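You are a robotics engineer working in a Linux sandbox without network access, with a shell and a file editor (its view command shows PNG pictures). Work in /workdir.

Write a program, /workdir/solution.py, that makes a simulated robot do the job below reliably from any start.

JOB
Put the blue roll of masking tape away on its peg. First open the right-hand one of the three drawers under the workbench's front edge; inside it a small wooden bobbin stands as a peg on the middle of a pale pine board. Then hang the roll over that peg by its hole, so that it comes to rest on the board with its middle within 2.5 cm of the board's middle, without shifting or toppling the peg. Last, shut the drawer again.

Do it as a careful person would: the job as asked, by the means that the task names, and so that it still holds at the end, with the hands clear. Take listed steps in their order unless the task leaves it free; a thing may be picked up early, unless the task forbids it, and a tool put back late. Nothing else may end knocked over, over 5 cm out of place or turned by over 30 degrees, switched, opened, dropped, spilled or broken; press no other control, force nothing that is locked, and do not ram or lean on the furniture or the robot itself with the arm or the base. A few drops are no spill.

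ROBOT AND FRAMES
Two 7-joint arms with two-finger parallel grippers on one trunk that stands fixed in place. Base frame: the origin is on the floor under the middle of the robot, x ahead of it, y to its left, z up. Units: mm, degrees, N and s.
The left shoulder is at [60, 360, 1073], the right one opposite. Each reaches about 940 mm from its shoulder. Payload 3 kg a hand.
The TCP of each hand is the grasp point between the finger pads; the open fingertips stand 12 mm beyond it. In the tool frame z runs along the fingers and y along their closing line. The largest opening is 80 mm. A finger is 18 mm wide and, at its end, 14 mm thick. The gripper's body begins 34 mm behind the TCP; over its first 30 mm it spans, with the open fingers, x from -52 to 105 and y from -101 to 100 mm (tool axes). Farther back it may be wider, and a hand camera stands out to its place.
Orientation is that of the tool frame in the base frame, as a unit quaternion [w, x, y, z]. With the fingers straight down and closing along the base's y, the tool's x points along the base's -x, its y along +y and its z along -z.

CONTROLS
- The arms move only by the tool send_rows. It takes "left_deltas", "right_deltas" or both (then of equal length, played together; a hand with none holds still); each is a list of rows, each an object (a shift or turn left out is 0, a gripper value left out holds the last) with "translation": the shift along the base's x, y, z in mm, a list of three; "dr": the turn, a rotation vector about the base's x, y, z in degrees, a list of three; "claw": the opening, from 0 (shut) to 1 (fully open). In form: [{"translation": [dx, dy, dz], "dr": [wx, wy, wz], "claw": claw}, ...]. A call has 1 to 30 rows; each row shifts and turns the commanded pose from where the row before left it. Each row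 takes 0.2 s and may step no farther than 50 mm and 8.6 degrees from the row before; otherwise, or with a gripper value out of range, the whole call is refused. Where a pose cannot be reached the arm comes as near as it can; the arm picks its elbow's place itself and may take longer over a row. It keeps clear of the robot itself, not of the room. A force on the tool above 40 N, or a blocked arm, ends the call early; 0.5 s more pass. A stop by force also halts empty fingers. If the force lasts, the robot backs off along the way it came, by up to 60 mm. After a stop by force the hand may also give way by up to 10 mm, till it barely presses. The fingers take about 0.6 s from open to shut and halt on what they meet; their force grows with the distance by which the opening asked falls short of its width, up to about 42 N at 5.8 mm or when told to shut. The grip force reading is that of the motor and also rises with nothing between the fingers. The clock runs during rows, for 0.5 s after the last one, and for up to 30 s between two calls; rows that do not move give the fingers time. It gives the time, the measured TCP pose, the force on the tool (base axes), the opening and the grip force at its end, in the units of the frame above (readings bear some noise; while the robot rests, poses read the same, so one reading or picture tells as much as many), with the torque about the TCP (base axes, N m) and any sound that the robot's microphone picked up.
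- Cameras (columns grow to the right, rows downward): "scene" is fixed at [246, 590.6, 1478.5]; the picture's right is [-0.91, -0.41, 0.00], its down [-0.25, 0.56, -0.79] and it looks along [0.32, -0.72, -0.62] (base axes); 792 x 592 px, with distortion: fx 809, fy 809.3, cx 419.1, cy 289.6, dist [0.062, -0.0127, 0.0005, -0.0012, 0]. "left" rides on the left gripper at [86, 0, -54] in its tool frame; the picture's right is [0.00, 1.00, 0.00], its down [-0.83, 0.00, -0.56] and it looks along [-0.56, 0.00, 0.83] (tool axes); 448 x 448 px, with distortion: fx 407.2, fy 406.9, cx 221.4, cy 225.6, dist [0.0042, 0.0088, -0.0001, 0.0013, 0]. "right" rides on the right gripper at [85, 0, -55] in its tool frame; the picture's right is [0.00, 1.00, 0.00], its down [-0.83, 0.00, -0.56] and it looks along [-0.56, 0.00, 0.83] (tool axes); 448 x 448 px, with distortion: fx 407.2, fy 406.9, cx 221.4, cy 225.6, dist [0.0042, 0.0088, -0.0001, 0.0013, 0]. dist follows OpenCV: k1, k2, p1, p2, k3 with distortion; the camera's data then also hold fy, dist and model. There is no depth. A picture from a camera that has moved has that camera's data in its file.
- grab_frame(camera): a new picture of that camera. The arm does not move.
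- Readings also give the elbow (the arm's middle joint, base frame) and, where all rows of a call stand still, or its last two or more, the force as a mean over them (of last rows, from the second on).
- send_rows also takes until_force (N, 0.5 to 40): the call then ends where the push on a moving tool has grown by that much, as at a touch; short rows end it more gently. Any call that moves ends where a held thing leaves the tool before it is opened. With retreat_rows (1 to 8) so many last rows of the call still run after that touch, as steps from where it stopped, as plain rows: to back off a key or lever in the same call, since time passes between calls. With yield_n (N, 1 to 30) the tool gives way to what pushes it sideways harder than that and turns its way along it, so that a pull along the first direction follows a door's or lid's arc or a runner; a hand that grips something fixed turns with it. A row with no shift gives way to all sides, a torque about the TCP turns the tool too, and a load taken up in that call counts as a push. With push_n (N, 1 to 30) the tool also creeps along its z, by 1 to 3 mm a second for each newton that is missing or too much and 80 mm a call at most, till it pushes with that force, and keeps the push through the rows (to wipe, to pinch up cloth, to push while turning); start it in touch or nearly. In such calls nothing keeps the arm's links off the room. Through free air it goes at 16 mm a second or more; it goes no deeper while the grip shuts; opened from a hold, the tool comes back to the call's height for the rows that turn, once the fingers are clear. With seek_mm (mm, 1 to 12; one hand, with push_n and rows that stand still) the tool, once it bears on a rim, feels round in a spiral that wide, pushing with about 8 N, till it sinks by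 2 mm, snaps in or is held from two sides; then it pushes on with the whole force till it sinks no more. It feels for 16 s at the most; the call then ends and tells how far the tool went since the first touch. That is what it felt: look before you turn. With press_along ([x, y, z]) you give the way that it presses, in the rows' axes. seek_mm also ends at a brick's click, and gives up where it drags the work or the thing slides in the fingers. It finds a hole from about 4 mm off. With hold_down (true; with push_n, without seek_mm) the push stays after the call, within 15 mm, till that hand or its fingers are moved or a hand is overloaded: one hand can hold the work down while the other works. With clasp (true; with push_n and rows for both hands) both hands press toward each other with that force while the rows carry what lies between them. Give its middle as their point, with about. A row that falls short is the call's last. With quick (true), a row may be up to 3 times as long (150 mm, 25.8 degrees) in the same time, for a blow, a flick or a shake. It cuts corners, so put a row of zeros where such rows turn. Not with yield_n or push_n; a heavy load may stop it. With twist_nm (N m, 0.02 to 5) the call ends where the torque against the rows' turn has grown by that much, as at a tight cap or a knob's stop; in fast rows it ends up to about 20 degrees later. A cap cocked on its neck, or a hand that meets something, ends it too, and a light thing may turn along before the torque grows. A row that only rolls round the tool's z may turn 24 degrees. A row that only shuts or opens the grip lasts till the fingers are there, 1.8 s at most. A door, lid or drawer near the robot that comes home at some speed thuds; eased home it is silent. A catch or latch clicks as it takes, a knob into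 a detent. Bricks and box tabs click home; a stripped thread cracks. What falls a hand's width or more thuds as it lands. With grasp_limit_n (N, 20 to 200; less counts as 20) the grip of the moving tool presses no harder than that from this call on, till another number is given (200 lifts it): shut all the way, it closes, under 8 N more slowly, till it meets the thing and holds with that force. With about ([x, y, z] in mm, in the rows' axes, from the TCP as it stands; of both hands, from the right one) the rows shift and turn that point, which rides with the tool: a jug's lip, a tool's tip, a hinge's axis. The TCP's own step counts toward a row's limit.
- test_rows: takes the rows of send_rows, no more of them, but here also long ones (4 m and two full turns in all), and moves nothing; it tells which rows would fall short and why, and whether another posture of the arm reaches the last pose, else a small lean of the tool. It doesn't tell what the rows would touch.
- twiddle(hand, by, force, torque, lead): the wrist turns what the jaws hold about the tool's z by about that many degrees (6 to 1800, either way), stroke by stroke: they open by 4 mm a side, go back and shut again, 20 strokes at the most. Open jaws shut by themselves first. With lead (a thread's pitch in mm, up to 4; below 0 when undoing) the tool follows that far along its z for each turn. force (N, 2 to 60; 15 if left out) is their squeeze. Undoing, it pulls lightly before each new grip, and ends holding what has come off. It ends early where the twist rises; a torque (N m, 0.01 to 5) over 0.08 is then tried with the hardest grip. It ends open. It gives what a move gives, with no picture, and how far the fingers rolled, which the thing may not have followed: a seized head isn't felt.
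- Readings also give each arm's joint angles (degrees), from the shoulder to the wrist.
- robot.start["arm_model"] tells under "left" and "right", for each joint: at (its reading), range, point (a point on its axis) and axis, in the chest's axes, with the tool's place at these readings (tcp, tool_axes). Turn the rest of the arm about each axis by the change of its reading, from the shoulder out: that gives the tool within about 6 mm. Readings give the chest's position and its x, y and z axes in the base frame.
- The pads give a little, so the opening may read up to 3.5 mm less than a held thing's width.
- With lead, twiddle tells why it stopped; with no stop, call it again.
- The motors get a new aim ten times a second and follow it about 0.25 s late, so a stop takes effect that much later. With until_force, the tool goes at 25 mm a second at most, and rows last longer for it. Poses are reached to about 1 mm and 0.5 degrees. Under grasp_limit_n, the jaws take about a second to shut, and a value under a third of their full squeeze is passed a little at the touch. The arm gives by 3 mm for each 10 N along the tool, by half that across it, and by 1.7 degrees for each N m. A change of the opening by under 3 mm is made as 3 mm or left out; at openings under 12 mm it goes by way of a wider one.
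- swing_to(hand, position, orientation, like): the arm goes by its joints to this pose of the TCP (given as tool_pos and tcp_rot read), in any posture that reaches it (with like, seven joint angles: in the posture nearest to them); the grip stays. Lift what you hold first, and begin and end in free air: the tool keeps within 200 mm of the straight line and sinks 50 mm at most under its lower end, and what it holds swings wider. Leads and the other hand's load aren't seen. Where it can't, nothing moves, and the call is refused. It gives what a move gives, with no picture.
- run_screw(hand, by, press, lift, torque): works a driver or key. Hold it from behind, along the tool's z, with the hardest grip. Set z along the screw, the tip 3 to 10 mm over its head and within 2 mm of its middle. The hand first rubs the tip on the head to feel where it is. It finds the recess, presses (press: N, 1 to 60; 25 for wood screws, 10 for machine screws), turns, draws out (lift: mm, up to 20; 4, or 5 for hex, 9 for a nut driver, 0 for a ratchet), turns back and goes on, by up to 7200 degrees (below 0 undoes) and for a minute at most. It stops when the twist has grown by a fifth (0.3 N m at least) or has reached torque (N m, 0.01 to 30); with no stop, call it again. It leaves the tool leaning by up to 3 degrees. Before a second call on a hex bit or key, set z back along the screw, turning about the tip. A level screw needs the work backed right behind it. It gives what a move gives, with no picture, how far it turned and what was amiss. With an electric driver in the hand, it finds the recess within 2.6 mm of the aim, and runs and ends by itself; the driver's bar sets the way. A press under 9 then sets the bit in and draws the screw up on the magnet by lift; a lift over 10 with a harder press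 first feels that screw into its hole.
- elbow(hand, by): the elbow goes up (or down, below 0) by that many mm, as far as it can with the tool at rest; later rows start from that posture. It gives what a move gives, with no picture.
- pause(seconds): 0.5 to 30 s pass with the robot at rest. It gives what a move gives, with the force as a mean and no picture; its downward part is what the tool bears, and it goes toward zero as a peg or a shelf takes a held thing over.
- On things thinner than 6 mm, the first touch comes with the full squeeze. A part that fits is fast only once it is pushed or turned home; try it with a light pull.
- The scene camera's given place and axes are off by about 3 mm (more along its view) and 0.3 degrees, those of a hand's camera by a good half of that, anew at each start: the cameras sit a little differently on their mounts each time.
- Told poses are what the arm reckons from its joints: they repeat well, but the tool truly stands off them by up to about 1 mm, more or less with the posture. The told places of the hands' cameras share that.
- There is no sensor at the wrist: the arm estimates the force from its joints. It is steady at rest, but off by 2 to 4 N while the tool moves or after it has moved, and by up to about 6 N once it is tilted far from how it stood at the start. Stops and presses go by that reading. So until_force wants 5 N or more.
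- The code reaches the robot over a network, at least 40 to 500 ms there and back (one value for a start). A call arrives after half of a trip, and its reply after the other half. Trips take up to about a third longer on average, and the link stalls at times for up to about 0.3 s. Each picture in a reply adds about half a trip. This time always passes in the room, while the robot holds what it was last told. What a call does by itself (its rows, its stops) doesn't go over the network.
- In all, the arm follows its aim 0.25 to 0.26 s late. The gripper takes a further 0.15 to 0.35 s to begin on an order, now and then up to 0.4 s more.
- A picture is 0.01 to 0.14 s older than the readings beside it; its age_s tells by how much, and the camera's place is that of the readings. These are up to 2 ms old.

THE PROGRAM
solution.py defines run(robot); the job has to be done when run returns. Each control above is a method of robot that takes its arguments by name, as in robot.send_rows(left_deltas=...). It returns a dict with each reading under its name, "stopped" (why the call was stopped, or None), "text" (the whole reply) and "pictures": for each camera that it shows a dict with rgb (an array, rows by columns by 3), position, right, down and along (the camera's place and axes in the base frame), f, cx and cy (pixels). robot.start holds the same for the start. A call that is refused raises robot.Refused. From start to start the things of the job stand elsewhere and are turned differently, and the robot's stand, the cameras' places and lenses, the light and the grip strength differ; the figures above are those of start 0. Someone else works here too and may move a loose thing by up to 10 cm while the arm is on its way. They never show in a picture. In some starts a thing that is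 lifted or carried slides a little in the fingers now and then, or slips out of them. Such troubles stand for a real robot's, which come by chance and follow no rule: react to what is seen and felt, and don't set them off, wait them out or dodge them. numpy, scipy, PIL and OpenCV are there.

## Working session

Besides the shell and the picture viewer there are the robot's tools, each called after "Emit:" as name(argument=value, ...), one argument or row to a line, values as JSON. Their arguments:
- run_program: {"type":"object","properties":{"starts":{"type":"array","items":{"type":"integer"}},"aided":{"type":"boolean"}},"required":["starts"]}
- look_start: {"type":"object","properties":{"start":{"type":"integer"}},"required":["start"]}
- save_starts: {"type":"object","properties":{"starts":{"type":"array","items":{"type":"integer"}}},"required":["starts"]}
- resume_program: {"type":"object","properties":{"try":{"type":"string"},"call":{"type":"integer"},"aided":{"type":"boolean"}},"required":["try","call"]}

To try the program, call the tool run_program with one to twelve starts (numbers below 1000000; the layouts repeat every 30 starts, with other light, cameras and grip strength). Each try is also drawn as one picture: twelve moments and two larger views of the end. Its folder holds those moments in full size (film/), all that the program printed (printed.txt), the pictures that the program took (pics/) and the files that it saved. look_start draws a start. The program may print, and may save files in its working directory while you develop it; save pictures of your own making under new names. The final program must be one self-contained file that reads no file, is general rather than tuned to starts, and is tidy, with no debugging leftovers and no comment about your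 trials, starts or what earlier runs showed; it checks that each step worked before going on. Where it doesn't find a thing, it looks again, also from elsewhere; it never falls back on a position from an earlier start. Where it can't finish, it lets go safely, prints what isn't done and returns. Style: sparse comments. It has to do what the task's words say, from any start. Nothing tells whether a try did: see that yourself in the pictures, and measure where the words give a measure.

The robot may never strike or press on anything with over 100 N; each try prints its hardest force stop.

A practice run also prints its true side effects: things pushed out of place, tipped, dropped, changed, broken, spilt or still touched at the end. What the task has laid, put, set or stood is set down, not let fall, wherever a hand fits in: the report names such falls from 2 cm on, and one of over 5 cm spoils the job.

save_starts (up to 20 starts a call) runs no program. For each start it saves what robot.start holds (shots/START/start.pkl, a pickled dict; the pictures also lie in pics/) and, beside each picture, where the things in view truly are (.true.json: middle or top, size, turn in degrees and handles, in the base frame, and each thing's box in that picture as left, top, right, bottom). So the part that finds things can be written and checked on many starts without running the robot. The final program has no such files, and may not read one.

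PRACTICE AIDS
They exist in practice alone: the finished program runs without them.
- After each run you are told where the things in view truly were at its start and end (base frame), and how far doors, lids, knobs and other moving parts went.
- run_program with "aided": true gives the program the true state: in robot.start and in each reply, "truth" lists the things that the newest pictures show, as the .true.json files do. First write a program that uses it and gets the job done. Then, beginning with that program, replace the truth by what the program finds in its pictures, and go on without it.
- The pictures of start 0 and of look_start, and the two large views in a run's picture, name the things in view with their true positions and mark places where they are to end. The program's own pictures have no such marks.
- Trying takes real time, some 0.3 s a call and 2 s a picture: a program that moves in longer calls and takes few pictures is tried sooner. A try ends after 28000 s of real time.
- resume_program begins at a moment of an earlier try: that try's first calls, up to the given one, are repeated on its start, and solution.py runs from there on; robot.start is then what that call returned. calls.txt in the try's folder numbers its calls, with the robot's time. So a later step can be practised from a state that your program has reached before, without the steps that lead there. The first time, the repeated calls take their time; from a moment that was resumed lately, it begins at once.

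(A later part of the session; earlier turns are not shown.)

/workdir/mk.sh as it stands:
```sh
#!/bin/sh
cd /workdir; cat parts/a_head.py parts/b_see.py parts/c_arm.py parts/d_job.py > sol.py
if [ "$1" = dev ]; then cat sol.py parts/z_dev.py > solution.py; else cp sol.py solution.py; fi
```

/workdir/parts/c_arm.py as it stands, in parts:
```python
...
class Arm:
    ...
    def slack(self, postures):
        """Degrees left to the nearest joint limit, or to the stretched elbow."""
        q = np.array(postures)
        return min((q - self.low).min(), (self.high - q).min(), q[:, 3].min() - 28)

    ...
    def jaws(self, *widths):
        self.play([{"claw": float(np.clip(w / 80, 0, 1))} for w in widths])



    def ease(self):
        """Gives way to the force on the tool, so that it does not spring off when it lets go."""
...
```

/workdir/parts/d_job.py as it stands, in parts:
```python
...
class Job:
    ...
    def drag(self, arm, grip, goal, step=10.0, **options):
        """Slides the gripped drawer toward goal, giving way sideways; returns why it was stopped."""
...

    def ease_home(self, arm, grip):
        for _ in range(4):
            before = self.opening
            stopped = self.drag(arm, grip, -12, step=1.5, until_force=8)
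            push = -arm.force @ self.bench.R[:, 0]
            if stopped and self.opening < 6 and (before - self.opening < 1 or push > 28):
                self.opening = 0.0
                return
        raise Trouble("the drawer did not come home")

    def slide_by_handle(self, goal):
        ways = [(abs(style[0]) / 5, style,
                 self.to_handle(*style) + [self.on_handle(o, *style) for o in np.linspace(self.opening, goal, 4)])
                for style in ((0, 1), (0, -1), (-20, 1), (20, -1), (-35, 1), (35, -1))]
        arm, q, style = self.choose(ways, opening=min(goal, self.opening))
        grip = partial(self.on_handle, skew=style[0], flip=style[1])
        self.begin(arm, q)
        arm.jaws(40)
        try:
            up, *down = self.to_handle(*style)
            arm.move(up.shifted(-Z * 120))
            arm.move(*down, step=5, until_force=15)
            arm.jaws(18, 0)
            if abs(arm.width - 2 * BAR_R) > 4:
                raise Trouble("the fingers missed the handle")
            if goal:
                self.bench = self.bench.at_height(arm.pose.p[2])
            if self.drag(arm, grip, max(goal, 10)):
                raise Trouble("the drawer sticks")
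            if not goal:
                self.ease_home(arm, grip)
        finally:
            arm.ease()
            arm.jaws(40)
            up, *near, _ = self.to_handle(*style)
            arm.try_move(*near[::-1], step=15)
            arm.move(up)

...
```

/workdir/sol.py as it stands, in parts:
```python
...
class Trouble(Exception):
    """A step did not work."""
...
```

```bash
cd /workdir && ls runs && cut -c1-260 runs/007_start23*/moves.txt | tail -50
```

```text
003_start17
004_start0
004_start16
004_start24
004_start7
005_start1
005_start16
005_start2
005_start23
005_start24
005_start26
005_start29
005_start3
005_start5
005_start6
005_start7
005_start8
006_start17
007_start23
007_start26
007_start4
   find_held_roll [632.3 143.7 892.9] yaw 66.8 tilt 1.3 (0.1 s)
   check_hold [  3.2 -43.5   7.3] yaw -0.0 tilt 147.2 (0.1 s)
124.1 left carry<move_roll [591.9 161.3 774.7] F [ 3.5 -2.3  1.3] w 16.6 q [ 83.  59. -54. 119.  22.  32.  89.] 
   picture 15 check_hold left tape [635.0, 145.0, 767.0] 1 drawer 352.4 peg [763.0, 100.0, 721.0]
   find_held_roll [632.4 145.3 765.8] yaw 66.2 tilt 0.7 (0.1 s)
   check_hold [  3.6 -43.5   8.3] yaw 0.2 tilt 146.4 (0.1 s)
126.7 left carry<move_roll [711.6 123.4 773.4] F [ 2.4 -3.3 -1.1] w 16.6 q [ 66.  69. -51.  87.  19.  46.  90.] 
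   picture 16 check_hold left tape [755.0, 107.0, 766.0] 1 drawer 352.4 peg [763.0, 100.0, 721.0]
   find_held_roll [752.4 107.6 765.4] yaw 66.9 tilt 0.5 (0.0 s)
   check_hold [  3.3 -43.7   7.6] yaw 0.2 tilt 146.7 (0.1 s)
130.1 left touch_down<carry [711.6 123.1 731.5] F [ 4.  -5.2  0.8] w 16.6 q [ 64.  74. -48.  84.  20.  44.  92.] 
133.4 left touch_down<carry [712.6 122.2 722.8] F [ 3.4 -2.1  0.7] w 16.6 q [ 64.  75. -48.  83.  20.  44.  93.] stopped in row 13 (left hand): the force on the tool changed by as much as was asked; the commanded pose now lies on the row's line, as far along a
134.8 left jaws<move_roll [712.  123.5 722.7] F [ 2.9 -3.   0.3] w 26.7 q [ 64.  74. -48.  84.  20.  44.  92.] 
136.9 left withdraw<move_roll [711.5 123.6 773.3] F [ 2.9 -4.2  1.2] w 26.7 q [ 66.  69. -50.  88.  18.  46.  91.] 
140.1 left withdraw<move_roll [ 683.3   93.8 1050.3] F [ 4.5 -3.   2.3] w 26.7 q [ 80.  47. -67.  88.   9.  68.  86.] 
142.9 left begin<hang_roll [ 704.7   45.3 1050.4] F [ 2.  -2.4  1.8] w 26.7 q [26. 32. -0. 76.  0. 72. 72.] 
144.5 left hang_roll [705.4  44.8 914.3] F [ 1.4 -3.4  1.5] w 26.7 q [26. 40. -1. 84.  0. 56. 72.] 
   picture 17 hang_roll left tape [755.0, 108.0, 716.0] 0 drawer 352.4 peg [763.0, 100.0, 721.0]
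146.8 left withdraw<hang_roll [ 705.    44.8 1048.8] F [ 3.1 -1.6  0.8] w 26.7 q [27. 32. -1. 75.  0. 72. 72.] 
   find_roll [753.2 110.2 715.5] yaw 45.7 tilt 0.0 (0.5 s)
150.1 left begin<slide_by_wall [ 478.9  -31.6 1049.9] F [ 0.8 -1.7  0.9] w 26.7 q [ 41.   5.   2. 115.  -0.  59.  -1.] 
151.5 left jaws<slide_by_wall [ 479.1  -31.5 1049.7] F [ 0.7 -1.6  0.9] w 59.7 q [ 41.   5.   2. 115.   0.  59.  -1.] 
153.6 left slide_by_wall<slide_to [479.2 -31.7 818.1] F [ 1.4 -0.1  0.5] w 59.7 q [ 42.  28.   1. 122.  -1.  31.  -1.] 
156.2 left slide_by_wall<slide_to [479.2 -31.9 776.5] F [ 2.  -0.6  0.6] w 59.7 q [ 42.  33.   1. 120.  -1.  26.  -0.] 
158.3 left jaws<slide_by_wall [479.1 -32.  776.6] F [ 2.  -1.5  0.7] w 22.1 q [ 42.  33.   1. 120.  -1.  26.  -0.] 
160.3 left drag<slide_by_wall [518.2   7.9 776.4] F [-6.5 -5.6  2.3] w 22.1 q [ 36.  34.   1. 120.  -1.  27.  -6.] 
162.4 left drag<slide_by_wall [562.5  53.  776.5] F [-4.7 -8.6  1.4] w 22.1 q [ 31.  35.   1. 117.  -1.  28. -13.] 
164.4 left drag<slide_by_wall [604.9  96.2 776.5] F [-6.2 -6.8  0.7] w 22.1 q [ 25.  37.   1. 114.  -0.  30. -18.] 
165.4 left ease<slide_by_wall [604.9  96.2 776.5] F [-3.8 -5.4  1.1] w 22.1 q [ 25.  37.   0. 114.  -1.  29. -18.] 
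167.2 left jaws<slide_by_wall [604.9  96.2 776.5] F [ 0.3 -2.6  0.4] w 60.0 q [ 25.  37.   1. 114.  -1.  29. -18.] 
169.5 left slide_by_wall<slide_to [ 606.5   97.4 1049.2] F [ 1.6 -2.4 -1. ] w 60.0 q [ 24.  11.   2. 108.  -0.  61. -18.] 
172.0 left begin<slide_by_handle [ 554.8   44.7 1050.4] F [ 6.9 -3.3  1.1] w 60.0 q [ 44.  11.   3. 115. -61.  73.  33.] 
173.4 left jaws<slide_by_handle [ 554.9   44.9 1050.2] F [ 7.  -3.2  1. ] w 40.0 q [ 44.  11.   3. 115. -61.  73.  33.] 
176.7 left slide_by_handle<slide_to [555.   45.5 740.1] F [ 4.4 -3.1  3.5] w 40.0 q [ 47.  47.  -2. 107. -71.  59.  59.] 
178.7 left slide_by_handle<slide_to [571.1  62.8 724.1] F [ 4.1 -4.3  2.6] w 40.0 q [ 46.  49.  -4. 106. -74.  56.  61.] 
180.4 left jaws<slide_by_handle [572.   63.5 725.4] F [ 4.7 -1.4  4.7] w 9.8 q [ 46.  49.  -4. 106. -74.  56.  61.] 
182.4 left drag<slide_by_handle [607.   99.6 725.5] F [-5.6 -6.3  3.1] w 9.8 q [ 42.  50.  -6. 106. -76.  53.  59.] 
184.3 left drag<slide_by_handle [649.1 142.  725.4] F [-3.3 -3.5  2.9] w 9.8 q [ 39.  52.  -9. 103. -79.  51.  57.] 
186.3 left drag<slide_by_handle [686.7 180.4 724.1] F [-5.5 -5.5  0.9] w 9.8 q [ 46.  63. -16.  94. -85.  65.  65.] 
189.2 left drag<ease_home [694.  187.8 724.2] F [ 4.5 -5.1  1.3] w 9.8 q [ 46.  64. -17.  93. -86.  66.  66.] stopped in row 10 (left hand): the force on the tool changed by as much as was asked; the commanded pose now lies on the row's line, as far along as t
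190.7 left drag<ease_home [694.  187.8 724.2] F [ 4.4 -4.8  0.9] w 9.8 q [ 46.  65. -17.  93. -86.  67.  66.] stopped in row 4 (left hand): the force on the tool changed by as much as was asked; the commanded pose now lies on the row's line, as far along as th
191.7 left ease<slide_by_handle [694.  187.8 724.2] F [ 2.6 -2.2 -1.3] w 9.8 q [ 46.  65. -17.  93. -86.  67.  66.] 
193.2 left jaws<slide_by_handle [695.7 186.  726.4] F [ 4.  -2.4  0. ] w 39.8 q [ 46.  65. -17.  93. -86.  67.  66.] 
195.0 left slide_by_handle<slide_to [644.3 138.3 723.7] F [ 4.6 -2.6  1. ] w 39.8 q [ 39.  51.  -9. 104. -79.  49.  58.] 
197.9 left slide_by_handle<slide_to [ 645.6  138.7 1049.9] F [ 4.  -2.4  0.1] w 39.8 q [ 39.  12.  -7. 114. -66.  61.  27.] 
200.6 left park<begin [ 399.8  500.3 1129.9] F [ 1.9 -1.5  0.3] w 39.8 q [-22. -34.  -0. 143.   0.  72. -23.] 
203.7 right begin<look_around [ 693.4  -55.1 1050.3] F [-0.1 -0.7  0.8] w 80.0 q [  24.   29.    2.   81.   -1.   70. -109.] 
204.7 right look_around<check_opening [ 693.   -56.3 1049.4] F [ 0.8 -0.7  1.1] w 80.0 q [  24.   29.    2.   81.   -1.   70. -110.] 
   picture 18 look_around right tape [1002.0, 359.0, 716.0] 0 drawer -0.0 peg [1010.0, 351.0, 721.0]
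   find_opening 0.899539582236818 (0.0 s)
```

```bash
cd /workdir && ./mk.sh dev && python -c "import ast;ast.parse(open('solution.py').read())" && wc solution.py
```

```text
 1085  5759 47942 solution.py
```

```bash
cd /workdir && python - <<'E'
import re
p='parts/c_arm.py'; s=open(p).read()
s=s.replace('''        """Degrees left to the nearest joint limit, or to the stretched elbow."""
        q = np.array(postures)
        return min((q - self.low).min(), (self.high - q).min(), q[:, 3].min() - 28)''','''        """Degrees left to the nearest joint limit, the stretched elbow or the straight wrist."""
        q = np.array(postures)
        return min((q - self.low).min(), (self.high - q).min(), q[:, 3].min() - 28, np.abs(q[:, 5]).min() + 8)''')
s=s.replace("for w in widths])\n\n\n\n","for w in widths])\n\n")
open(p,'w').write(s)
p='parts/d_job.py'; s=open(p).read()
old=s[s.index("    def ease_home"):s.index("    def slide_by_handle")]
new='''    def ease_home(self, arm, grip):
        """Pushes on slowly until a push well above the runners' drag gains no more way."""
        firm = min(abs(arm.force @ self.bench.R[:, 0]) + 10, 35)
        for force in (8, firm, firm, 30, 30):
            before = self.opening
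            stopped = self.drag(arm, grip, -15, step=1.5, until_force=force)
            if stopped and force >= firm and self.opening < 6 and before - self.opening < 1:
                self.opening = 0.0
                return
        raise Trouble("the drawer did not come home")

'''
s=s.replace(old,new)
open(p,'w').write(s)
E
./mk.sh dev
```

```text
(no output)
```

Emit:
run_program(
  starts=[4,26,6,16,9,10,11,12,13,14,15,18],
  aided=true,
)

```text
start 4: the program ran to its end; ended at 242 s after 148 calls; force stops 0; side effects: none; picture: runs/008_start4/film.png
truly, at the start (base frame, mm): right bench drawer middle [843.0, -59.0, 704.0], slid to 0.0 (shut 0.0, open 359.0); masking tape middle [765.0, -4.0, 864.0], turned -57.0 degrees
truly, at the end (base frame, mm): right bench drawer middle [843.0, -59.0, 704.0], slid to -0.0 (shut 0.0, open 359.0); masking tape middle [942.0, -162.0, 705.0], turned -35.0 degrees; pine shelf blank middle [947.0, -170.0, 680.0], turned 0.0 degrees; beech bobbin middle [947.0, -170.0, 711.0], turned -90.0 degrees
truly, parts that move: right bench drawer slides from 0 (shut) to 359 (open) mm: 0 at the start, 0 to 353.1 on the way, -0 at the end; second screw thread slides from 0 (shut) to 12 (open) mm: 0 at the start, 0 to 0 on the way, 0 at the end; walnut peg slides from 0 (shut) to 22 (open) mm: 0 at the start, 0 to 0 on the way, 0 at the end; second brass screw turns from 0 (shut) to 2160 (open) degrees: 0 at the start, 0 to 0 on the way, 0 at the end; brass screw turns from 0 (shut) to 2160 (open) degrees: 0 at the start, 0 to 0 on the way, 0 at the end; screw thread slides from 0 (shut) to 12 (open) mm: 0 at the start, 0 to 0 on the way, 0 at the end
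Looking for the roll again: the left arm did not get through (stopped in row 6 (left hand): the held thing left the tool; the commanded pose is now the measured one).
Looking for the roll again: the roll is no longer where it was.
The roll hangs on its peg and the drawer is shut.

start 26: the program ran to its end; ended at 242 s after 123 calls; force stops 0; side effects: none; picture: runs/008_start26/film.png
truly, at the start (base frame, mm): right bench drawer middle [821.0, -144.0, 707.0], slid to 0.0 (shut 0.0, open 359.0); masking tape middle [686.0, -200.0, 867.0], turned -123.0 degrees
truly, at the end (base frame, mm): right bench drawer middle [821.0, -144.0, 707.0], slid to -0.0 (shut 0.0, open 359.0); masking tape middle [841.0, -303.0, 708.0], turned -113.0 degrees; pine shelf blank middle [840.0, -312.0, 683.0], turned -43.0 degrees; beech bobbin middle [840.0, -312.0, 713.0], turned -133.0 degrees
truly, parts that move: right bench drawer slides from 0 (shut) to 359 (open) mm: 0 at the start, 0 to 353 on the way, -0 at the end; second brass screw turns from 0 (shut) to 2160 (open) degrees: 0 at the start, 0 to 0 on the way, 0 at the end; second screw thread slides from 0 (shut) to 12 (open) mm: 0 at the start, 0 to 0 on the way, 0 at the end; brass screw turns from 0 (shut) to 2160 (open) degrees: 0 at the start, 0 to 0 on the way, 0 at the end; screw thread slides from 0 (shut) to 12 (open) mm: 0 at the start, 0 to 0 on the way, 0 at the end
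Looking for the roll again: the roll is no longer where it was.
The roll hangs on its peg and the drawer is shut.

start 6: the program ran to its end; ended at 211 s after 106 calls; force stops 0; side effects: none; picture: runs/008_start6/film.png
truly, at the start (base frame, mm): right bench drawer middle [776.0, 108.0, 722.0], slid to 0.0 (shut 0.0, open 359.0); masking tape middle [686.0, 342.0, 882.0], turned -26.0 degrees
truly, at the end (base frame, mm): right bench drawer middle [776.0, 108.0, 722.0], slid to 0.0 (shut 0.0, open 359.0); masking tape middle [895.0, 19.0, 723.0], turned -19.0 degrees; pine shelf blank middle [898.0, 10.0, 698.0], turned 6.0 degrees; beech bobbin middle [898.0, 10.0, 729.0], turned -84.0 degrees
truly, parts that move: right bench drawer slides from 0 (shut) to 359 (open) mm: 0 at the start, 0 to 354.9 on the way, 0 at the end; second screw thread slides from 0 (shut) to 12 (open) mm: 0 at the start, 0 to 0 on the way, 0 at the end; second brass screw turns from 0 (shut) to 2160 (open) degrees: 0 at the start, 0 to 0 on the way, 0 at the end; walnut peg slides from 0 (shut) to 22 (open) mm: 0 at the start, 0 to 0 on the way, 0 at the end; brass screw turns from 0 (shut) to 2160 (open) degrees: 0 at the start, 0 to 0 on the way, 0 at the end; second wire nail slides from 0 (shut) to 22 (open) mm: 0 at the start, 0 to 0 on the way, 0 at the end; middle bench drawer slides from 0 (shut) to 359 (open) mm: 0 at the start, 0 to 0 on the way, 0 at the end; screw thread slides from 0 (shut) to 12 (open) mm: 0 at the start, 0 to 0 on the way, 0 at the end
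The roll hangs on its peg and the drawer is shut.

start 16: the program ran to its end; ended at 237 s after 119 calls; force stops 0; side effects: none; picture: runs/008_start16/film.png
truly, at the start (base frame, mm): right bench drawer middle [900.0, 139.0, 719.0], slid to 0.0 (shut 0.0, open 359.0); masking tape middle [889.0, 5.0, 880.0], turned 73.0 degrees
truly, at the end (base frame, mm): right bench drawer middle [900.0, 139.0, 719.0], slid to 0.0 (shut 0.0, open 359.0); pine shelf blank middle [1009.0, 41.0, 696.0], turned 7.0 degrees; beech bobbin middle [1009.0, 41.0, 726.0], turned -83.0 degrees
truly, parts that move: right bench drawer slides from 0 (shut) to 359 (open) mm: 0 at the start, 0 to 354.4 on the way, 0 at the end; second screw thread slides from 0 (shut) to 12 (open) mm: 0 at the start, 0 to 0 on the way, 0 at the end; walnut peg slides from 0 (shut) to 22 (open) mm: 0 at the start, 0 to 0 on the way, 0 at the end; second brass screw turns from 0 (shut) to 2160 (open) degrees: 0 at the start, 0 to 0 on the way, 0 at the end
Looking for the roll again: the roll is no longer where it was.
The roll hangs on its peg and the drawer is shut.

start 9: the program ran to its end; ended at 380 s after 291 calls; force stops 0; side effects: none; picture: runs/008_start9/film.png
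truly, at the start (base frame, mm): right bench drawer middle [873.0, -33.0, 709.0], slid to 0.0 (shut 0.0, open 359.0); masking tape middle [711.0, -219.0, 869.0], turned 157.0 degrees
truly, at the end (base frame, mm): right bench drawer middle [520.0, -17.0, 709.0], slid to 354.0 (shut 0.0, open 359.0); masking tape middle [742.0, -26.0, 869.0], turned 55.0 degrees; pine shelf blank middle [653.0, -133.0, 685.0], turned -3.0 degrees; beech bobbin middle [653.0, -133.0, 716.0], turned -93.0 degrees; cork block middle [584.0, 20.0, 690.0], turned -94.0 degrees; cork block middle [652.0, 18.0, 690.0], turned -96.0 degrees; cork block middle [590.0, 141.0, 690.0], turned -95.0 degrees
truly, parts that move: right bench drawer slides from 0 (shut) to 359 (open) mm: 0 at the start, 0 to 354 on the way, 354 at the end; second screw thread slides from 0 (shut) to 12 (open) mm: 0 at the start, 0 to 0 on the way, 0 at the end; second brass screw turns from 0 (shut) to 2160 (open) degrees: 0 at the start, 0 to 0 on the way, 0 at the end; brass screw turns from 0 (shut) to 2160 (open) degrees: 0 at the start, 0 to 0 on the way, 0 at the end; screw thread slides from 0 (shut) to 12 (open) mm: 0 at the start, 0 to 0 on the way, 0 at the end; walnut peg slides from 0 (shut) to 22 (open) mm: 0 at the start, 0 to 0 on the way, 0 at the end
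Stopped: the roll did not come to rest round the peg. Not done: hang the roll on the peg, shut the drawer.

start 10: the program ran to its end; ended at 204 s after 105 calls; force stops 0; side effects: none; picture: runs/008_start10/film.png
truly, at the start (base frame, mm): right bench drawer middle [825.0, 35.0, 712.0], slid to 0.0 (shut 0.0, open 359.0); masking tape middle [753.0, 116.0, 872.0], turned -16.0 degrees; walnut peg middle [944.0, 346.0, 911.0], slid to 0.0 (shut 0.0, open 22.0); brass screw middle [985.0, 222.0, 915.0], turned to 0.0 degrees (shut 0.0, open 2160.0)
truly, at the end (base frame, mm): right bench drawer middle [825.0, 35.0, 712.0], slid to 0.0 (shut 0.0, open 359.0); masking tape middle [919.0, -70.0, 713.0], turned -13.0 degrees; pine shelf blank middle [927.0, -78.0, 688.0], turned -2.0 degrees; beech bobbin middle [927.0, -78.0, 719.0], turned -92.0 degrees
truly, parts that move: right bench drawer slides from 0 (shut) to 359 (open) mm: 0 at the start, 0 to 353.3 on the way, 0 at the end; walnut peg slides from 0 (shut) to 22 (open) mm: 0 at the start, 0 to 0 on the way, 0 at the end; brass screw turns from 0 (shut) to 2160 (open) degrees: 0 at the start, 0 to 0 on the way, 0 at the end; second screw thread slides from 0 (shut) to 12 (open) mm: 0 at the start, 0 to 0 on the way, 0 at the end; second brass screw turns from 0 (shut) to 2160 (open) degrees: 0 at the start, 0 to 0 on the way, 0 at the end; screw thread slides from 0 (shut) to 12 (open) mm: 0 at the start, 0 to 0 on the way, 0 at the end; middle bench drawer slides from 0 (shut) to 359 (open) mm: 0 at the start, 0 to 0 on the way, 0 at the end
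The roll hangs on its peg and the drawer is shut.

start 11: the program ran to its end; ended at 224 s after 105 calls; force stops 0; side effects: none; picture: runs/008_start11/film.png
truly, at the start (base frame, mm): right bench drawer middle [871.0, 22.0, 716.0], slid to 0.0 (shut 0.0, open 359.0); masking tape middle [755.0, 74.0, 876.0], turned 63.0 degrees
truly, at the end (base frame, mm): right bench drawer middle [871.0, 22.0, 716.0], slid to 0.0 (shut 0.0, open 359.0); masking tape middle [980.0, -80.0, 717.0], turned 72.0 degrees; pine shelf blank middle [982.0, -88.0, 692.0], turned 0.0 degrees; beech bobbin middle [982.0, -88.0, 722.0], turned -90.0 degrees
truly, parts that move: right bench drawer slides from 0 (shut) to 359 (open) mm: 0 at the start, 0 to 350.6 on the way, 0 at the end; second brass screw turns from 0 (shut) to 2160 (open) degrees: 0 at the start, 0 to 0 on the way, 0 at the end; brass screw turns from 0 (shut) to 2160 (open) degrees: 0 at the start, 0 to 0 on the way, 0 at the end; walnut peg slides from 0 (shut) to 22 (open) mm: 0 at the start, 0 to 0 on the way, 0 at the end; second screw thread slides from 0 (shut) to 12 (open) mm: 0 at the start, 0 to 0 on the way, 0 at the end; screw thread slides from 0 (shut) to 12 (open) mm: 0 at the start, 0 to 0 on the way, 0 at the end
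The roll hangs on its peg and the drawer is shut.

start 12: the program ran to its end; ended at 287 s after 157 calls; force stops 0; side effects: none; picture: runs/008_start12/film.png
truly, at the start (base frame, mm): right bench drawer middle [814.0, -60.0, 710.0], slid to 0.0 (shut 0.0, open 359.0); masking tape middle [771.0, 18.0, 870.0], turned -133.0 degrees; walnut peg middle [958.0, 241.0, 908.0], slid to 0.0 (shut 0.0, open 22.0)
truly, at the end (base frame, mm): right bench drawer middle [814.0, -60.0, 710.0], slid to 0.0 (shut 0.0, open 359.0); masking tape middle [844.0, -164.0, 711.0], turned -137.0 degrees; pine shelf blank middle [841.0, -174.0, 686.0], turned -6.0 degrees; beech bobbin middle [841.0, -174.0, 717.0], turned -96.0 degrees
truly, parts that move: right bench drawer slides from 0 (shut) to 359 (open) mm: 0 at the start, 0 to 354.3 on the way, 0 at the end; walnut peg slides from 0 (shut) to 22 (open) mm: 0 at the start, 0 to 0 on the way, 0 at the end; second screw thread slides from 0 (shut) to 12 (open) mm: 0 at the start, 0 to 0 on the way, 0 at the end; brass screw turns from 0 (shut) to 2160 (open) degrees: 0 at the start, 0 to 0 on the way, 0 at the end; second brass screw turns from 0 (shut) to 2160 (open) degrees: 0 at the start, 0 to 0 on the way, 0 at the end; screw thread slides from 0 (shut) to 12 (open) mm: 0 at the start, 0 to 0 on the way, 0 at the end; middle bench drawer slides from 0 (shut) to 359 (open) mm: 0 at the start, 0 to 0 on the way, 0 at the end
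Looking for the roll again: the left arm did not get through (stopped in row 1 (left hand): the held thing left the tool; the commanded pose is now the measured one).
Looking for the roll again: the left arm did not get through (stopped in row 6 (left hand): the held thing left the tool; the commanded pose is now the measured one).
The roll hangs on its peg and the drawer is shut.

start 13: the program ran to its end; ended at 227 s after 129 calls; force stops 0; side effects: none; picture: runs/008_start13/film.png
truly, at the start (base frame, mm): right bench drawer middle [837.0, 132.0, 717.0], slid to 0.0 (shut 0.0, open 359.0); masking tape middle [779.0, 205.0, 877.0], turned -86.0 degrees; pencilled beech rail middle [1038.0, -137.0, 877.0], turned 1.0 degrees
truly, at the end (base frame, mm): right bench drawer middle [837.0, 132.0, 717.0], slid to 0.0 (shut 0.0, open 359.0); masking tape middle [918.0, 36.0, 718.0], turned -92.0 degrees; pine shelf blank middle [919.0, 26.0, 693.0], turned 3.0 degrees; beech bobbin middle [919.0, 26.0, 723.0], turned -87.0 degrees
truly, parts that move: right bench drawer slides from 0 (shut) to 359 (open) mm: 0 at the start, 0 to 354.1 on the way, 0 at the end; second screw thread slides from 0 (shut) to 12 (open) mm: 0 at the start, 0 to 0 on the way, 0 at the end; second brass screw turns from 0 (shut) to 2160 (open) degrees: 0 at the start, 0 to 0 on the way, 0 at the end; brass screw turns from 0 (shut) to 2160 (open) degrees: 0 at the start, 0 to 0 on the way, 0 at the end; screw thread slides from 0 (shut) to 12 (open) mm: 0 at the start, 0 to 0 on the way, 0 at the end; middle bench drawer slides from 0 (shut) to 359 (open) mm: 0 at the start, 0 to 0 on the way, 0 at the end
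Looking for the roll again: the roll is no longer where it was.
The roll hangs on its peg and the drawer is shut.

start 14: the program ran to its end; ended at 371 s after 192 calls; force stops 0; side effects: masking tape was let fall 3 cm into its place; picture: runs/008_start14/film.png
truly, at the start (base frame, mm): right bench drawer middle [852.0, 7.0, 720.0], slid to 0.0 (shut 0.0, open 359.0); masking tape middle [776.0, -195.0, 881.0], turned -33.0 degrees
truly, at the end (base frame, mm): right bench drawer middle [852.0, 7.0, 720.0], slid to -0.0 (shut 0.0, open 359.0); masking tape middle [787.0, -156.0, 722.0], turned -41.0 degrees; pine shelf blank middle [792.0, -150.0, 697.0], turned -6.0 degrees; beech bobbin middle [791.0, -152.0, 727.0], turned -96.0 degrees; cork block middle [730.0, 5.0, 702.0], turned -97.0 degrees
truly, parts that move: right bench drawer slides from 0 (shut) to 359 (open) mm: 0 at the start, 0 to 352.7 on the way, -0 at the end; second screw thread slides from 0 (shut) to 12 (open) mm: 0 at the start, 0 to 0 on the way, 0 at the end
Looking for the roll again: the right arm did not get through (stopped in row 7 (right hand): the held thing left the tool; the commanded pose is now the measured one).
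Looking for the roll again: the roll is not in the fingers.
Looking for the roll again: the right arm did not get through (stopped in row 5 (right hand): the held thing left the tool; the commanded pose is now the measured one).
Looking for the roll again: the roll is not in the fingers.
The roll hangs on its peg and the drawer is shut.

start 15: the program ran to its end; ended at 213 s after 104 calls; force stops 0; side effects: none; picture: runs/008_start15/film.png
truly, at the start (base frame, mm): right bench drawer middle [854.0, 66.0, 722.0], slid to 0.0 (shut 0.0, open 359.0); masking tape middle [696.0, 240.0, 882.0], turned -154.0 degrees
truly, at the end (base frame, mm): right bench drawer middle [854.0, 66.0, 722.0], slid to 0.0 (shut 0.0, open 359.0); masking tape middle [929.0, -35.0, 723.0], turned -159.0 degrees; pine shelf blank middle [931.0, -45.0, 698.0], turned -1.0 degrees; beech bobbin middle [931.0, -45.0, 728.0], turned -91.0 degrees
truly, parts that move: right bench drawer slides from 0 (shut) to 359 (open) mm: 0 at the start, 0 to 354.1 on the way, 0 at the end; second screw thread slides from 0 (shut) to 12 (open) mm: 0 at the start, 0 to 0 on the way, 0 at the end; middle bench drawer slides from 0 (shut) to 359 (open) mm: 0 at the start, 0 to 0 on the way, 0 at the end; walnut peg slides from 0 (shut) to 22 (open) mm: 0 at the start, 0 to 0 on the way, 0 at the end; screw thread slides from 0 (shut) to 12 (open) mm: 0 at the start, 0 to 0 on the way, 0 at the end
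The roll hangs on its peg and the drawer is shut.

start 18: the program ran to its end; ended at 244 s after 155 calls; force stops 1, the hardest at 40 N; side effects: none; picture: runs/008_start18/film.png
truly, at the start (base frame, mm): right bench drawer middle [846.0, 110.0, 722.0], slid to 0.0 (shut 0.0, open 359.0); masking tape middle [727.0, 88.0, 882.0], turned -178.0 degrees; walnut peg middle [930.0, 433.0, 920.0], slid to 0.0 (shut 0.0, open 22.0)
truly, at the end (base frame, mm): right bench drawer middle [846.0, 110.0, 722.0], slid to -0.0 (shut 0.0, open 359.0); masking tape middle [907.0, 12.0, 723.0], turned -180.0 degrees; pine shelf blank middle [909.0, 4.0, 698.0], turned 5.0 degrees; beech bobbin middle [909.0, 4.0, 728.0], turned -85.0 degrees
truly, parts that move: right bench drawer slides from 0 (shut) to 359 (open) mm: 0 at the start, 0 to 353.1 on the way, -0 at the end; walnut peg slides from 0 (shut) to 22 (open) mm: 0 at the start, 0 to 0 on the way, 0 at the end; second screw thread slides from 0 (shut) to 12 (open) mm: 0 at the start, 0 to 0 on the way, 0 at the end; second brass screw turns from 0 (shut) to 2160 (open) degrees: 0 at the start, 0 to 0 on the way, 0 at the end; brass screw turns from 0 (shut) to 2160 (open) degrees: 0 at the start, 0 to 0 on the way, 0 at the end; screw thread slides from 0 (shut) to 12 (open) mm: 0 at the start, 0 to 0 on the way, 0 at the end
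Looking for the roll again: the left arm did not get through (stopped in row 4 (left hand): the held thing left the tool; the commanded pose is now the measured one).
Looking for the roll again: the roll is no longer where it was.
The roll hangs on its peg and the drawer is shut.
```

```bash
cd /workdir && grep -n "find_board\|find_peg\|find_roll\|plan_" runs/008_start9/moves.txt | cut -c1-200 | head -40; grep -n "find_bench" runs/008_start9/moves.txt
```

```text
44:   find_board [ 651.7 -132.1  698. ] yaw -2.3 tilt 0.0 (0.5 s)
45:   find_peg [ 651.4 -132.7  698. ] yaw -2.3 tilt 0.0 (0.1 s)
47:   find_roll [ 715.8 -229.7  867.3] yaw -2.8 tilt 0.0 (0.7 s)
48:   plan_pick FAILED (0.2 s)
49:   plan_pick right [ 17.   16.5   0.5 104.2 -11.9  47.6  42.3] -15 [  2.5 -47.    9.2] yaw -0.0 tilt 165.0 (0.2 s)
54:   find_roll [ 711.7 -219.6  867.3] yaw -2.8 tilt 0.0 (0.5 s)
57:   find_roll [ 711.8 -219.9  867.3] yaw -2.8 tilt 0.0 (0.5 s)
60:   find_roll [ 711.7 -219.8  867.3] yaw -2.8 tilt 0.0 (0.5 s)
66:   plan_carry [743.1  19.5 874.8] yaw -2.8 tilt 165.0 (0.0 s)
84:   find_roll None (0.0 s)
85:   find_board [ 653.3 -133.4  696.1] yaw -2.8 tilt 0.0 (0.5 s)
86:   find_peg [ 653.7 -133.4  696.1] yaw -2.8 tilt 0.0 (0.1 s)
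88:   find_roll [747.5 -36.7 867.3] yaw -2.8 tilt 0.0 (0.7 s)
89:   plan_pick FAILED (0.2 s)
90:   plan_pick right [29.7 29.3  0.4 85.3 -6.1 51.2 21. ] 15 [  2.5 -47.    9.2] yaw -0.0 tilt 165.0 (0.2 s)
95:   find_roll [743.  -27.  867.3] yaw -2.8 tilt 0.0 (0.4 s)
98:   find_roll [742.4 -26.9 867.3] yaw -2.8 tilt 0.0 (0.5 s)
101:   find_roll [743.1 -27.1 867.3] yaw -2.8 tilt 0.0 (0.6 s)
107:   plan_carry [742.9  19.3 875.8] yaw -2.8 tilt 165.3 (0.0 s)
125:   find_roll None (0.0 s)
126:   find_board [ 653.3 -133.4  696.1] yaw -2.7 tilt 0.0 (0.4 s)
127:   find_peg [ 653.6 -133.4  696.1] yaw -2.7 tilt 0.0 (0.1 s)
129:   find_roll [747.3 -35.9 867.3] yaw -2.8 tilt 0.0 (0.7 s)
130:   plan_pick FAILED (0.2 s)
131:   plan_pick right [29.7 29.3  0.4 85.3 -6.1 51.2 21. ] 15 [  2.5 -47.    9.2] yaw -0.0 tilt 165.0 (0.2 s)
136:   find_roll [742.9 -26.5 867.3] yaw -2.8 tilt 0.0 (0.5 s)
139:   find_roll [743.  -26.5 867.3] yaw -2.8 tilt 0.0 (0.5 s)
142:   find_roll [743.3 -26.3 867.3] yaw -2.8 tilt 0.0 (0.6 s)
148:   plan_carry [743.4  19.7 874.2] yaw -2.8 tilt 165.1 (0.0 s)
166:   find_roll None (0.0 s)
167:   find_board [ 653.2 -133.3  695.8] yaw -2.7 tilt 0.0 (0.5 s)
168:   find_peg [ 653.7 -133.3  695.8] yaw -2.7 tilt 0.0 (0.1 s)
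170:   find_roll [746.1 -33.5 867.3] yaw -2.8 tilt 0.0 (0.7 s)
171:   plan_pick FAILED (0.2 s)
172:   plan_pick right [29.9 29.4  0.4 85.2 -6.2 51.3 21.3] 15 [  2.5 -47.    9.2] yaw -0.0 tilt 165.0 (0.2 s)
177:   find_roll [743.7 -27.2 867.3] yaw -2.8 tilt 0.0 (0.5 s)
180:   find_roll [743.7 -26.8 867.3] yaw -2.8 tilt 0.0 (0.5 s)
183:   find_roll [743.7 -26.8 867.3] yaw -2.8 tilt 0.0 (0.5 s)
189:   plan_carry [743.5  19.3 875.5] yaw -2.8 tilt 164.3 (0.0 s)
207:   find_roll None (0.0 s)
5:   find_bench [658.7 -23.  718.4] yaw -2.7 tilt 0.0 (1.9 s)
```

```bash
cd /workdir && awk '/plan_pick/{f=1} f' runs/008_start4/moves.txt | cut -c1-190 | head -75
```

```text
   plan_pick left [ 26.4  26.    1.1  93.2 -15.5  42.   37. ] 0 [  3.6 -47.    8.8] yaw -0.0 tilt 158.0 (0.7 s)
80.8 right park<begin [ 399.4 -500.6 1129.8] F [-1.4  2.2  0.7] w 79.9 q [-22. -34.  -0. 143.   0.  72. -22.] 
84.4 left begin<move_roll [ 517.4 -167.2 1038.8] F [ 0.   0.3 -0.9] w 59.9 q [48. 28.  1. 83. -1. 68. 49.] 
86.7 left move_roll<hang_roll [ 518.  -169.5  903.8] F [-0.6 -0.6 -0.8] w 59.9 q [48. 37.  2. 90. -1. 53. 50.] 
   picture 6 move_roll left tape [765.0, -4.0, 864.0] 0 drawer 353.1 peg [594.0, -169.0, 711.0]
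88.7 left withdraw<move_roll [ 517.6 -169.  1038.9] F [-1.4  0.1 -1.7] w 59.9 q [48. 29.  2. 83. -1. 69. 50.] 
   find_board [ 591.6 -168.8  693.6] yaw -0.2 tilt 0.0 (0.5 s)
   find_peg [ 592.2 -168.9  693.6] yaw -0.2 tilt 0.0 (0.1 s)
90.9 left begin<move_roll [ 726.    38.4 1039.2] F [-0.9 -0.5 -0.7] w 59.9 q [ 26.  26.   1.  93. -16.  42.  37.] 
92.1 left jaws<pick [ 725.1   37.2 1039.2] F [-0.8 -0.4 -0.7] w 42.2 q [ 26.  26.   1.  93. -16.  42.  37.] 
93.3 left pick<move_roll [725.1  37.2 964. ] F [-0.5  0.   0.2] w 42.2 q [ 27.  31.  -0.  97. -18.  33.  40.] 
   picture 7 pick left tape [765.0, -4.0, 864.0] 0 drawer 353.1 peg [594.0, -169.0, 711.0]
   find_roll [762.2  -5.3 862. ] yaw -0.2 tilt 0.0 (0.5 s)
94.8 left pick<move_roll [724.6  41.4 964.3] F [-2.1  0.   0.1] w 42.2 q [ 27.  31.  -0.  97. -18.  33.  40.] 
   picture 8 pick left tape [765.0, -4.0, 864.0] 0 drawer 353.1 peg [594.0, -169.0, 711.0]
   find_roll [762.2  -5.  862. ] yaw -0.2 tilt 0.0 (0.5 s)
96.7 left pick<move_roll [749.5  42.9 905.5] F [-0.6 -1.1 -0.3] w 42.2 q [ 26.  40.  -1.  92. -18.  30.  39.] 
   picture 9 pick left tape [765.0, -4.0, 864.0] 0 drawer 353.1 peg [594.0, -169.0, 711.0]
   find_roll [762.3  -5.2 862. ] yaw -0.2 tilt 0.0 (0.5 s)
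99.5 left pick<move_roll [761.4  41.6 871.8] F [-0.3 -1.3  0.4] w 42.2 q [ 26.  45.  -1.  88. -17.  29.  39.] 
100.9 left jaws<pick [761.2  41.6 871.8] F [-1.  -1.   0.5] w 18.9 q [ 26.  45.  -1.  88. -18.  28.  40.] 
   picture 10 check_hold left tape [763.0, -4.0, 864.0] 0 drawer 353.1 peg [594.0, -169.0, 711.0]
   find_held_roll [764.6  -4.9 863.9] yaw 0.3 tilt 1.8 (0.1 s)
   check_hold [  0.1 -46.4   8.7] yaw 0.2 tilt 159.6 (0.1 s)
   plan_carry [ 569.7 -118.1  713.8] yaw 20.8 tilt 159.6 (0.0 s)
102.1 left carry<move_roll [761.6  41.8 890.9] F [-0.2 -1.4 -1.7] w 18.9 q [ 26.  43.  -1.  88. -17.  30.  39.] 
   picture 11 check_hold left tape [763.0, -4.0, 883.0] 0 drawer 353.1 peg [594.0, -169.0, 711.0]
   find_held_roll [765.2  -4.7 882.7] yaw 0.2 tilt 1.9 (0.1 s)
   check_hold [ -0.  -46.5   9. ] yaw 0.2 tilt 159.7 (0.1 s)
104.3 left carry<move_roll [668.4  22.8 891. ] F [-1.8 -0.8  1. ] w 0.0 q [ 36.  32.  -7. 106. -21.  27.  57.] stopped in row 6 (left hand): the held thing left the tool; the commanded pose 
   check_hold FAILED (0.0 s)
105.6 left jaws<move_roll [668.3  22.7 890.9] F [-2.1 -1.2  0.9] w 27.0 q [ 36.  32.  -7. 106. -21.  27.  57.] 
106.4 left withdraw<move_roll [668.3  22.5 895.8] F [-2.1 -0.9  0.5] w 27.0 q [ 36.  32.  -7. 106. -21.  27.  57.] 
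108.2 left withdraw<move_roll [ 667.9   22.6 1039.4] F [-1.1 -0.8 -1.4] w 27.0 q [ 35.  20.  -4. 102. -17.  43.  50.] 
109.6 left begin<hang_roll [ 516.  -169.2 1039.8] F [ 0.  -0.9  0.4] w 27.0 q [49. 28.  1. 83. -0. 68. 49.] 
111.1 left hang_roll [ 517.7 -167.4  902.8] F [-0.9 -0.2  0.7] w 27.0 q [48. 37.  1. 91. -1. 52. 50.] 
   picture 12 hang_roll left tape [710.0, -15.0, 864.0] 0 drawer 353.1 peg [594.0, -169.0, 711.0]
113.0 left withdraw<hang_roll [ 518.5 -167.8 1038.9] F [-0.2  0.  -0.3] w 27.0 q [48. 28.  2. 83. -1. 68. 49.] 
   find_roll None (0.0 s)
   find_board [ 591.3 -168.7  693.3] yaw -0.2 tilt 0.0 (0.5 s)
   find_peg [ 592.  -168.8  693.3] yaw -0.2 tilt 0.0 (0.1 s)
   picture 13 locate_roll scene tape [710.0, -15.0, 864.0] 0 drawer 353.1 peg [594.0, -169.0, 711.0]
   find_roll [706.4 -22.7 862. ] yaw -0.2 tilt 0.0 (0.7 s)
   plan_pick left [ 29.6  18.6   0.9 104.2 -17.8  39.3  42.2] 0 [  3.6 -47.    8.8] yaw -0.0 tilt 158.0 (0.8 s)
116.7 left move_roll<hang_roll [ 516.3 -168.1  903.7] F [-0.5  1.2  0.2] w 27.0 q [48. 37.  2. 91. -2. 53. 49.] 
   picture 14 move_roll left tape [710.0, -15.0, 864.0] 0 drawer 353.1 peg [594.0, -169.0, 711.0]
118.6 left withdraw<move_roll [ 516.2 -168.3 1039.4] F [-0.7 -0.6 -1.2] w 27.0 q [47. 28.  2. 83. -1. 68. 49.] 
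   find_board [ 591.6 -169.1  693.3] yaw -0.2 tilt 0.0 (0.5 s)
   find_peg [ 592.4 -169.2  693.3] yaw -0.2 tilt 0.0 (0.1 s)
120.8 left begin<move_roll [ 669.2   24.6 1039.9] F [-1.4 -0.5 -0.6] w 27.0 q [ 30.  18.   0. 104. -18.  39.  42.] 
122.0 left jaws<pick [ 669.3   24.1 1039.9] F [-1.2 -0.3 -0.6] w 42.2 q [ 30.  19.   0. 104. -17.  39.  42.] 
123.3 left pick<move_roll [668.6  25.1 964.1] F [-1.  -1.6  0.5] w 42.2 q [ 31.  24.  -1. 108. -20.  30.  46.] 
   picture 15 pick left tape [710.0, -15.0, 864.0] 0 drawer 353.1 peg [594.0, -169.0, 711.0]
   find_roll [707.8 -16.  862. ] yaw -0.2 tilt 0.0 (0.5 s)
124.7 left pick<move_roll [670.6  30.9 963.4] F [-1.6 -1.6 -0.6] w 42.2 q [ 30.  24.  -1. 108. -20.  30.  45.] 
   picture 16 pick left tape [710.0, -15.0, 864.0] 0 drawer 353.1 peg [594.0, -169.0, 711.0]
   find_roll [707.9 -15.9 862. ] yaw -0.2 tilt 0.0 (0.5 s)
126.6 left pick<move_roll [694.9  30.9 906.1] F [-1.5 -0.7 -0.3] w 42.2 q [ 30.  33.  -2. 103. -21.  26.  45.] 
   picture 17 pick left tape [712.0, -93.0, 864.0] 0 drawer 353.1 peg [594.0, -169.0, 711.0]
   find_roll [716.1 -98.  862. ] yaw -0.2 tilt 0.0 (0.5 s)
128.1 left withdraw<move_roll [695.1  31.4 911.3] F [-2.  -1.5 -0.4] w 42.2 q [ 30.  32.  -2. 103. -20.  26.  45.] 
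129.8 left withdraw<move_roll [ 694.8   31.1 1039. ] F [-2.3 -0.3 -0.9] w 42.2 q [ 28.  22.   1. 100. -16.  40.  40.] 
132.1 left begin<hang_roll [ 517.8 -167.9 1039.6] F [-0.1  0.1  0.4] w 42.2 q [49. 28.  0. 83. -0. 68. 49.] 
134.3 left hang_roll [ 516.5 -169.5  903.3] F [ 0.1  0.4 -0.1] w 42.2 q [48. 37.  1. 90. -1. 53. 50.] 
   picture 18 hang_roll left tape [713.0, -114.0, 864.0] 0 drawer 353.1 peg [594.0, -169.0, 711.0]
136.2 left withdraw<hang_roll [ 516.3 -170.  1039.2] F [-0.9  0.4 -0.7] w 42.2 q [48. 28.  1. 83. -1. 68. 50.] 
   find_roll None (0.0 s)
   find_board [ 591.5 -168.8  693.2] yaw -0.2 tilt 0.0 (0.6 s)
   find_peg [ 592.3 -168.9  693.2] yaw -0.2 tilt 0.0 (0.1 s)
   picture 19 locate_roll scene tape [713.0, -114.0, 864.0] 0 drawer 353.1 peg [594.0, -169.0, 711.0]
   find_roll [ 711.3 -118.1  862. ] yaw -0.2 tilt 0.0 (0.7 s)
   plan_pick left [ 36.4  28.9   1.   88.  -18.8  46.7  48. ] 0 [  3.6 -47.    8.8] yaw -0.0 tilt 158.0 (0.9 s)
140.4 left move_roll<hang_roll [ 517.1 -168.2  903.2] F [-0.8  0.3  0. ] w 42.2 q [48. 37.  2. 90. -1. 53. 49.] 
   picture 20 move_roll left tape [713.0, -114.0, 864.0] 0 drawer 353.1 peg [594.0, -169.0, 711.0]
142.4 left withdraw<move_roll [ 517.  -168.4 1040.1] F [-0.6 -0.4  0.1] w 42.2 q [47. 29.  2. 83. -1. 69. 49.] 
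```

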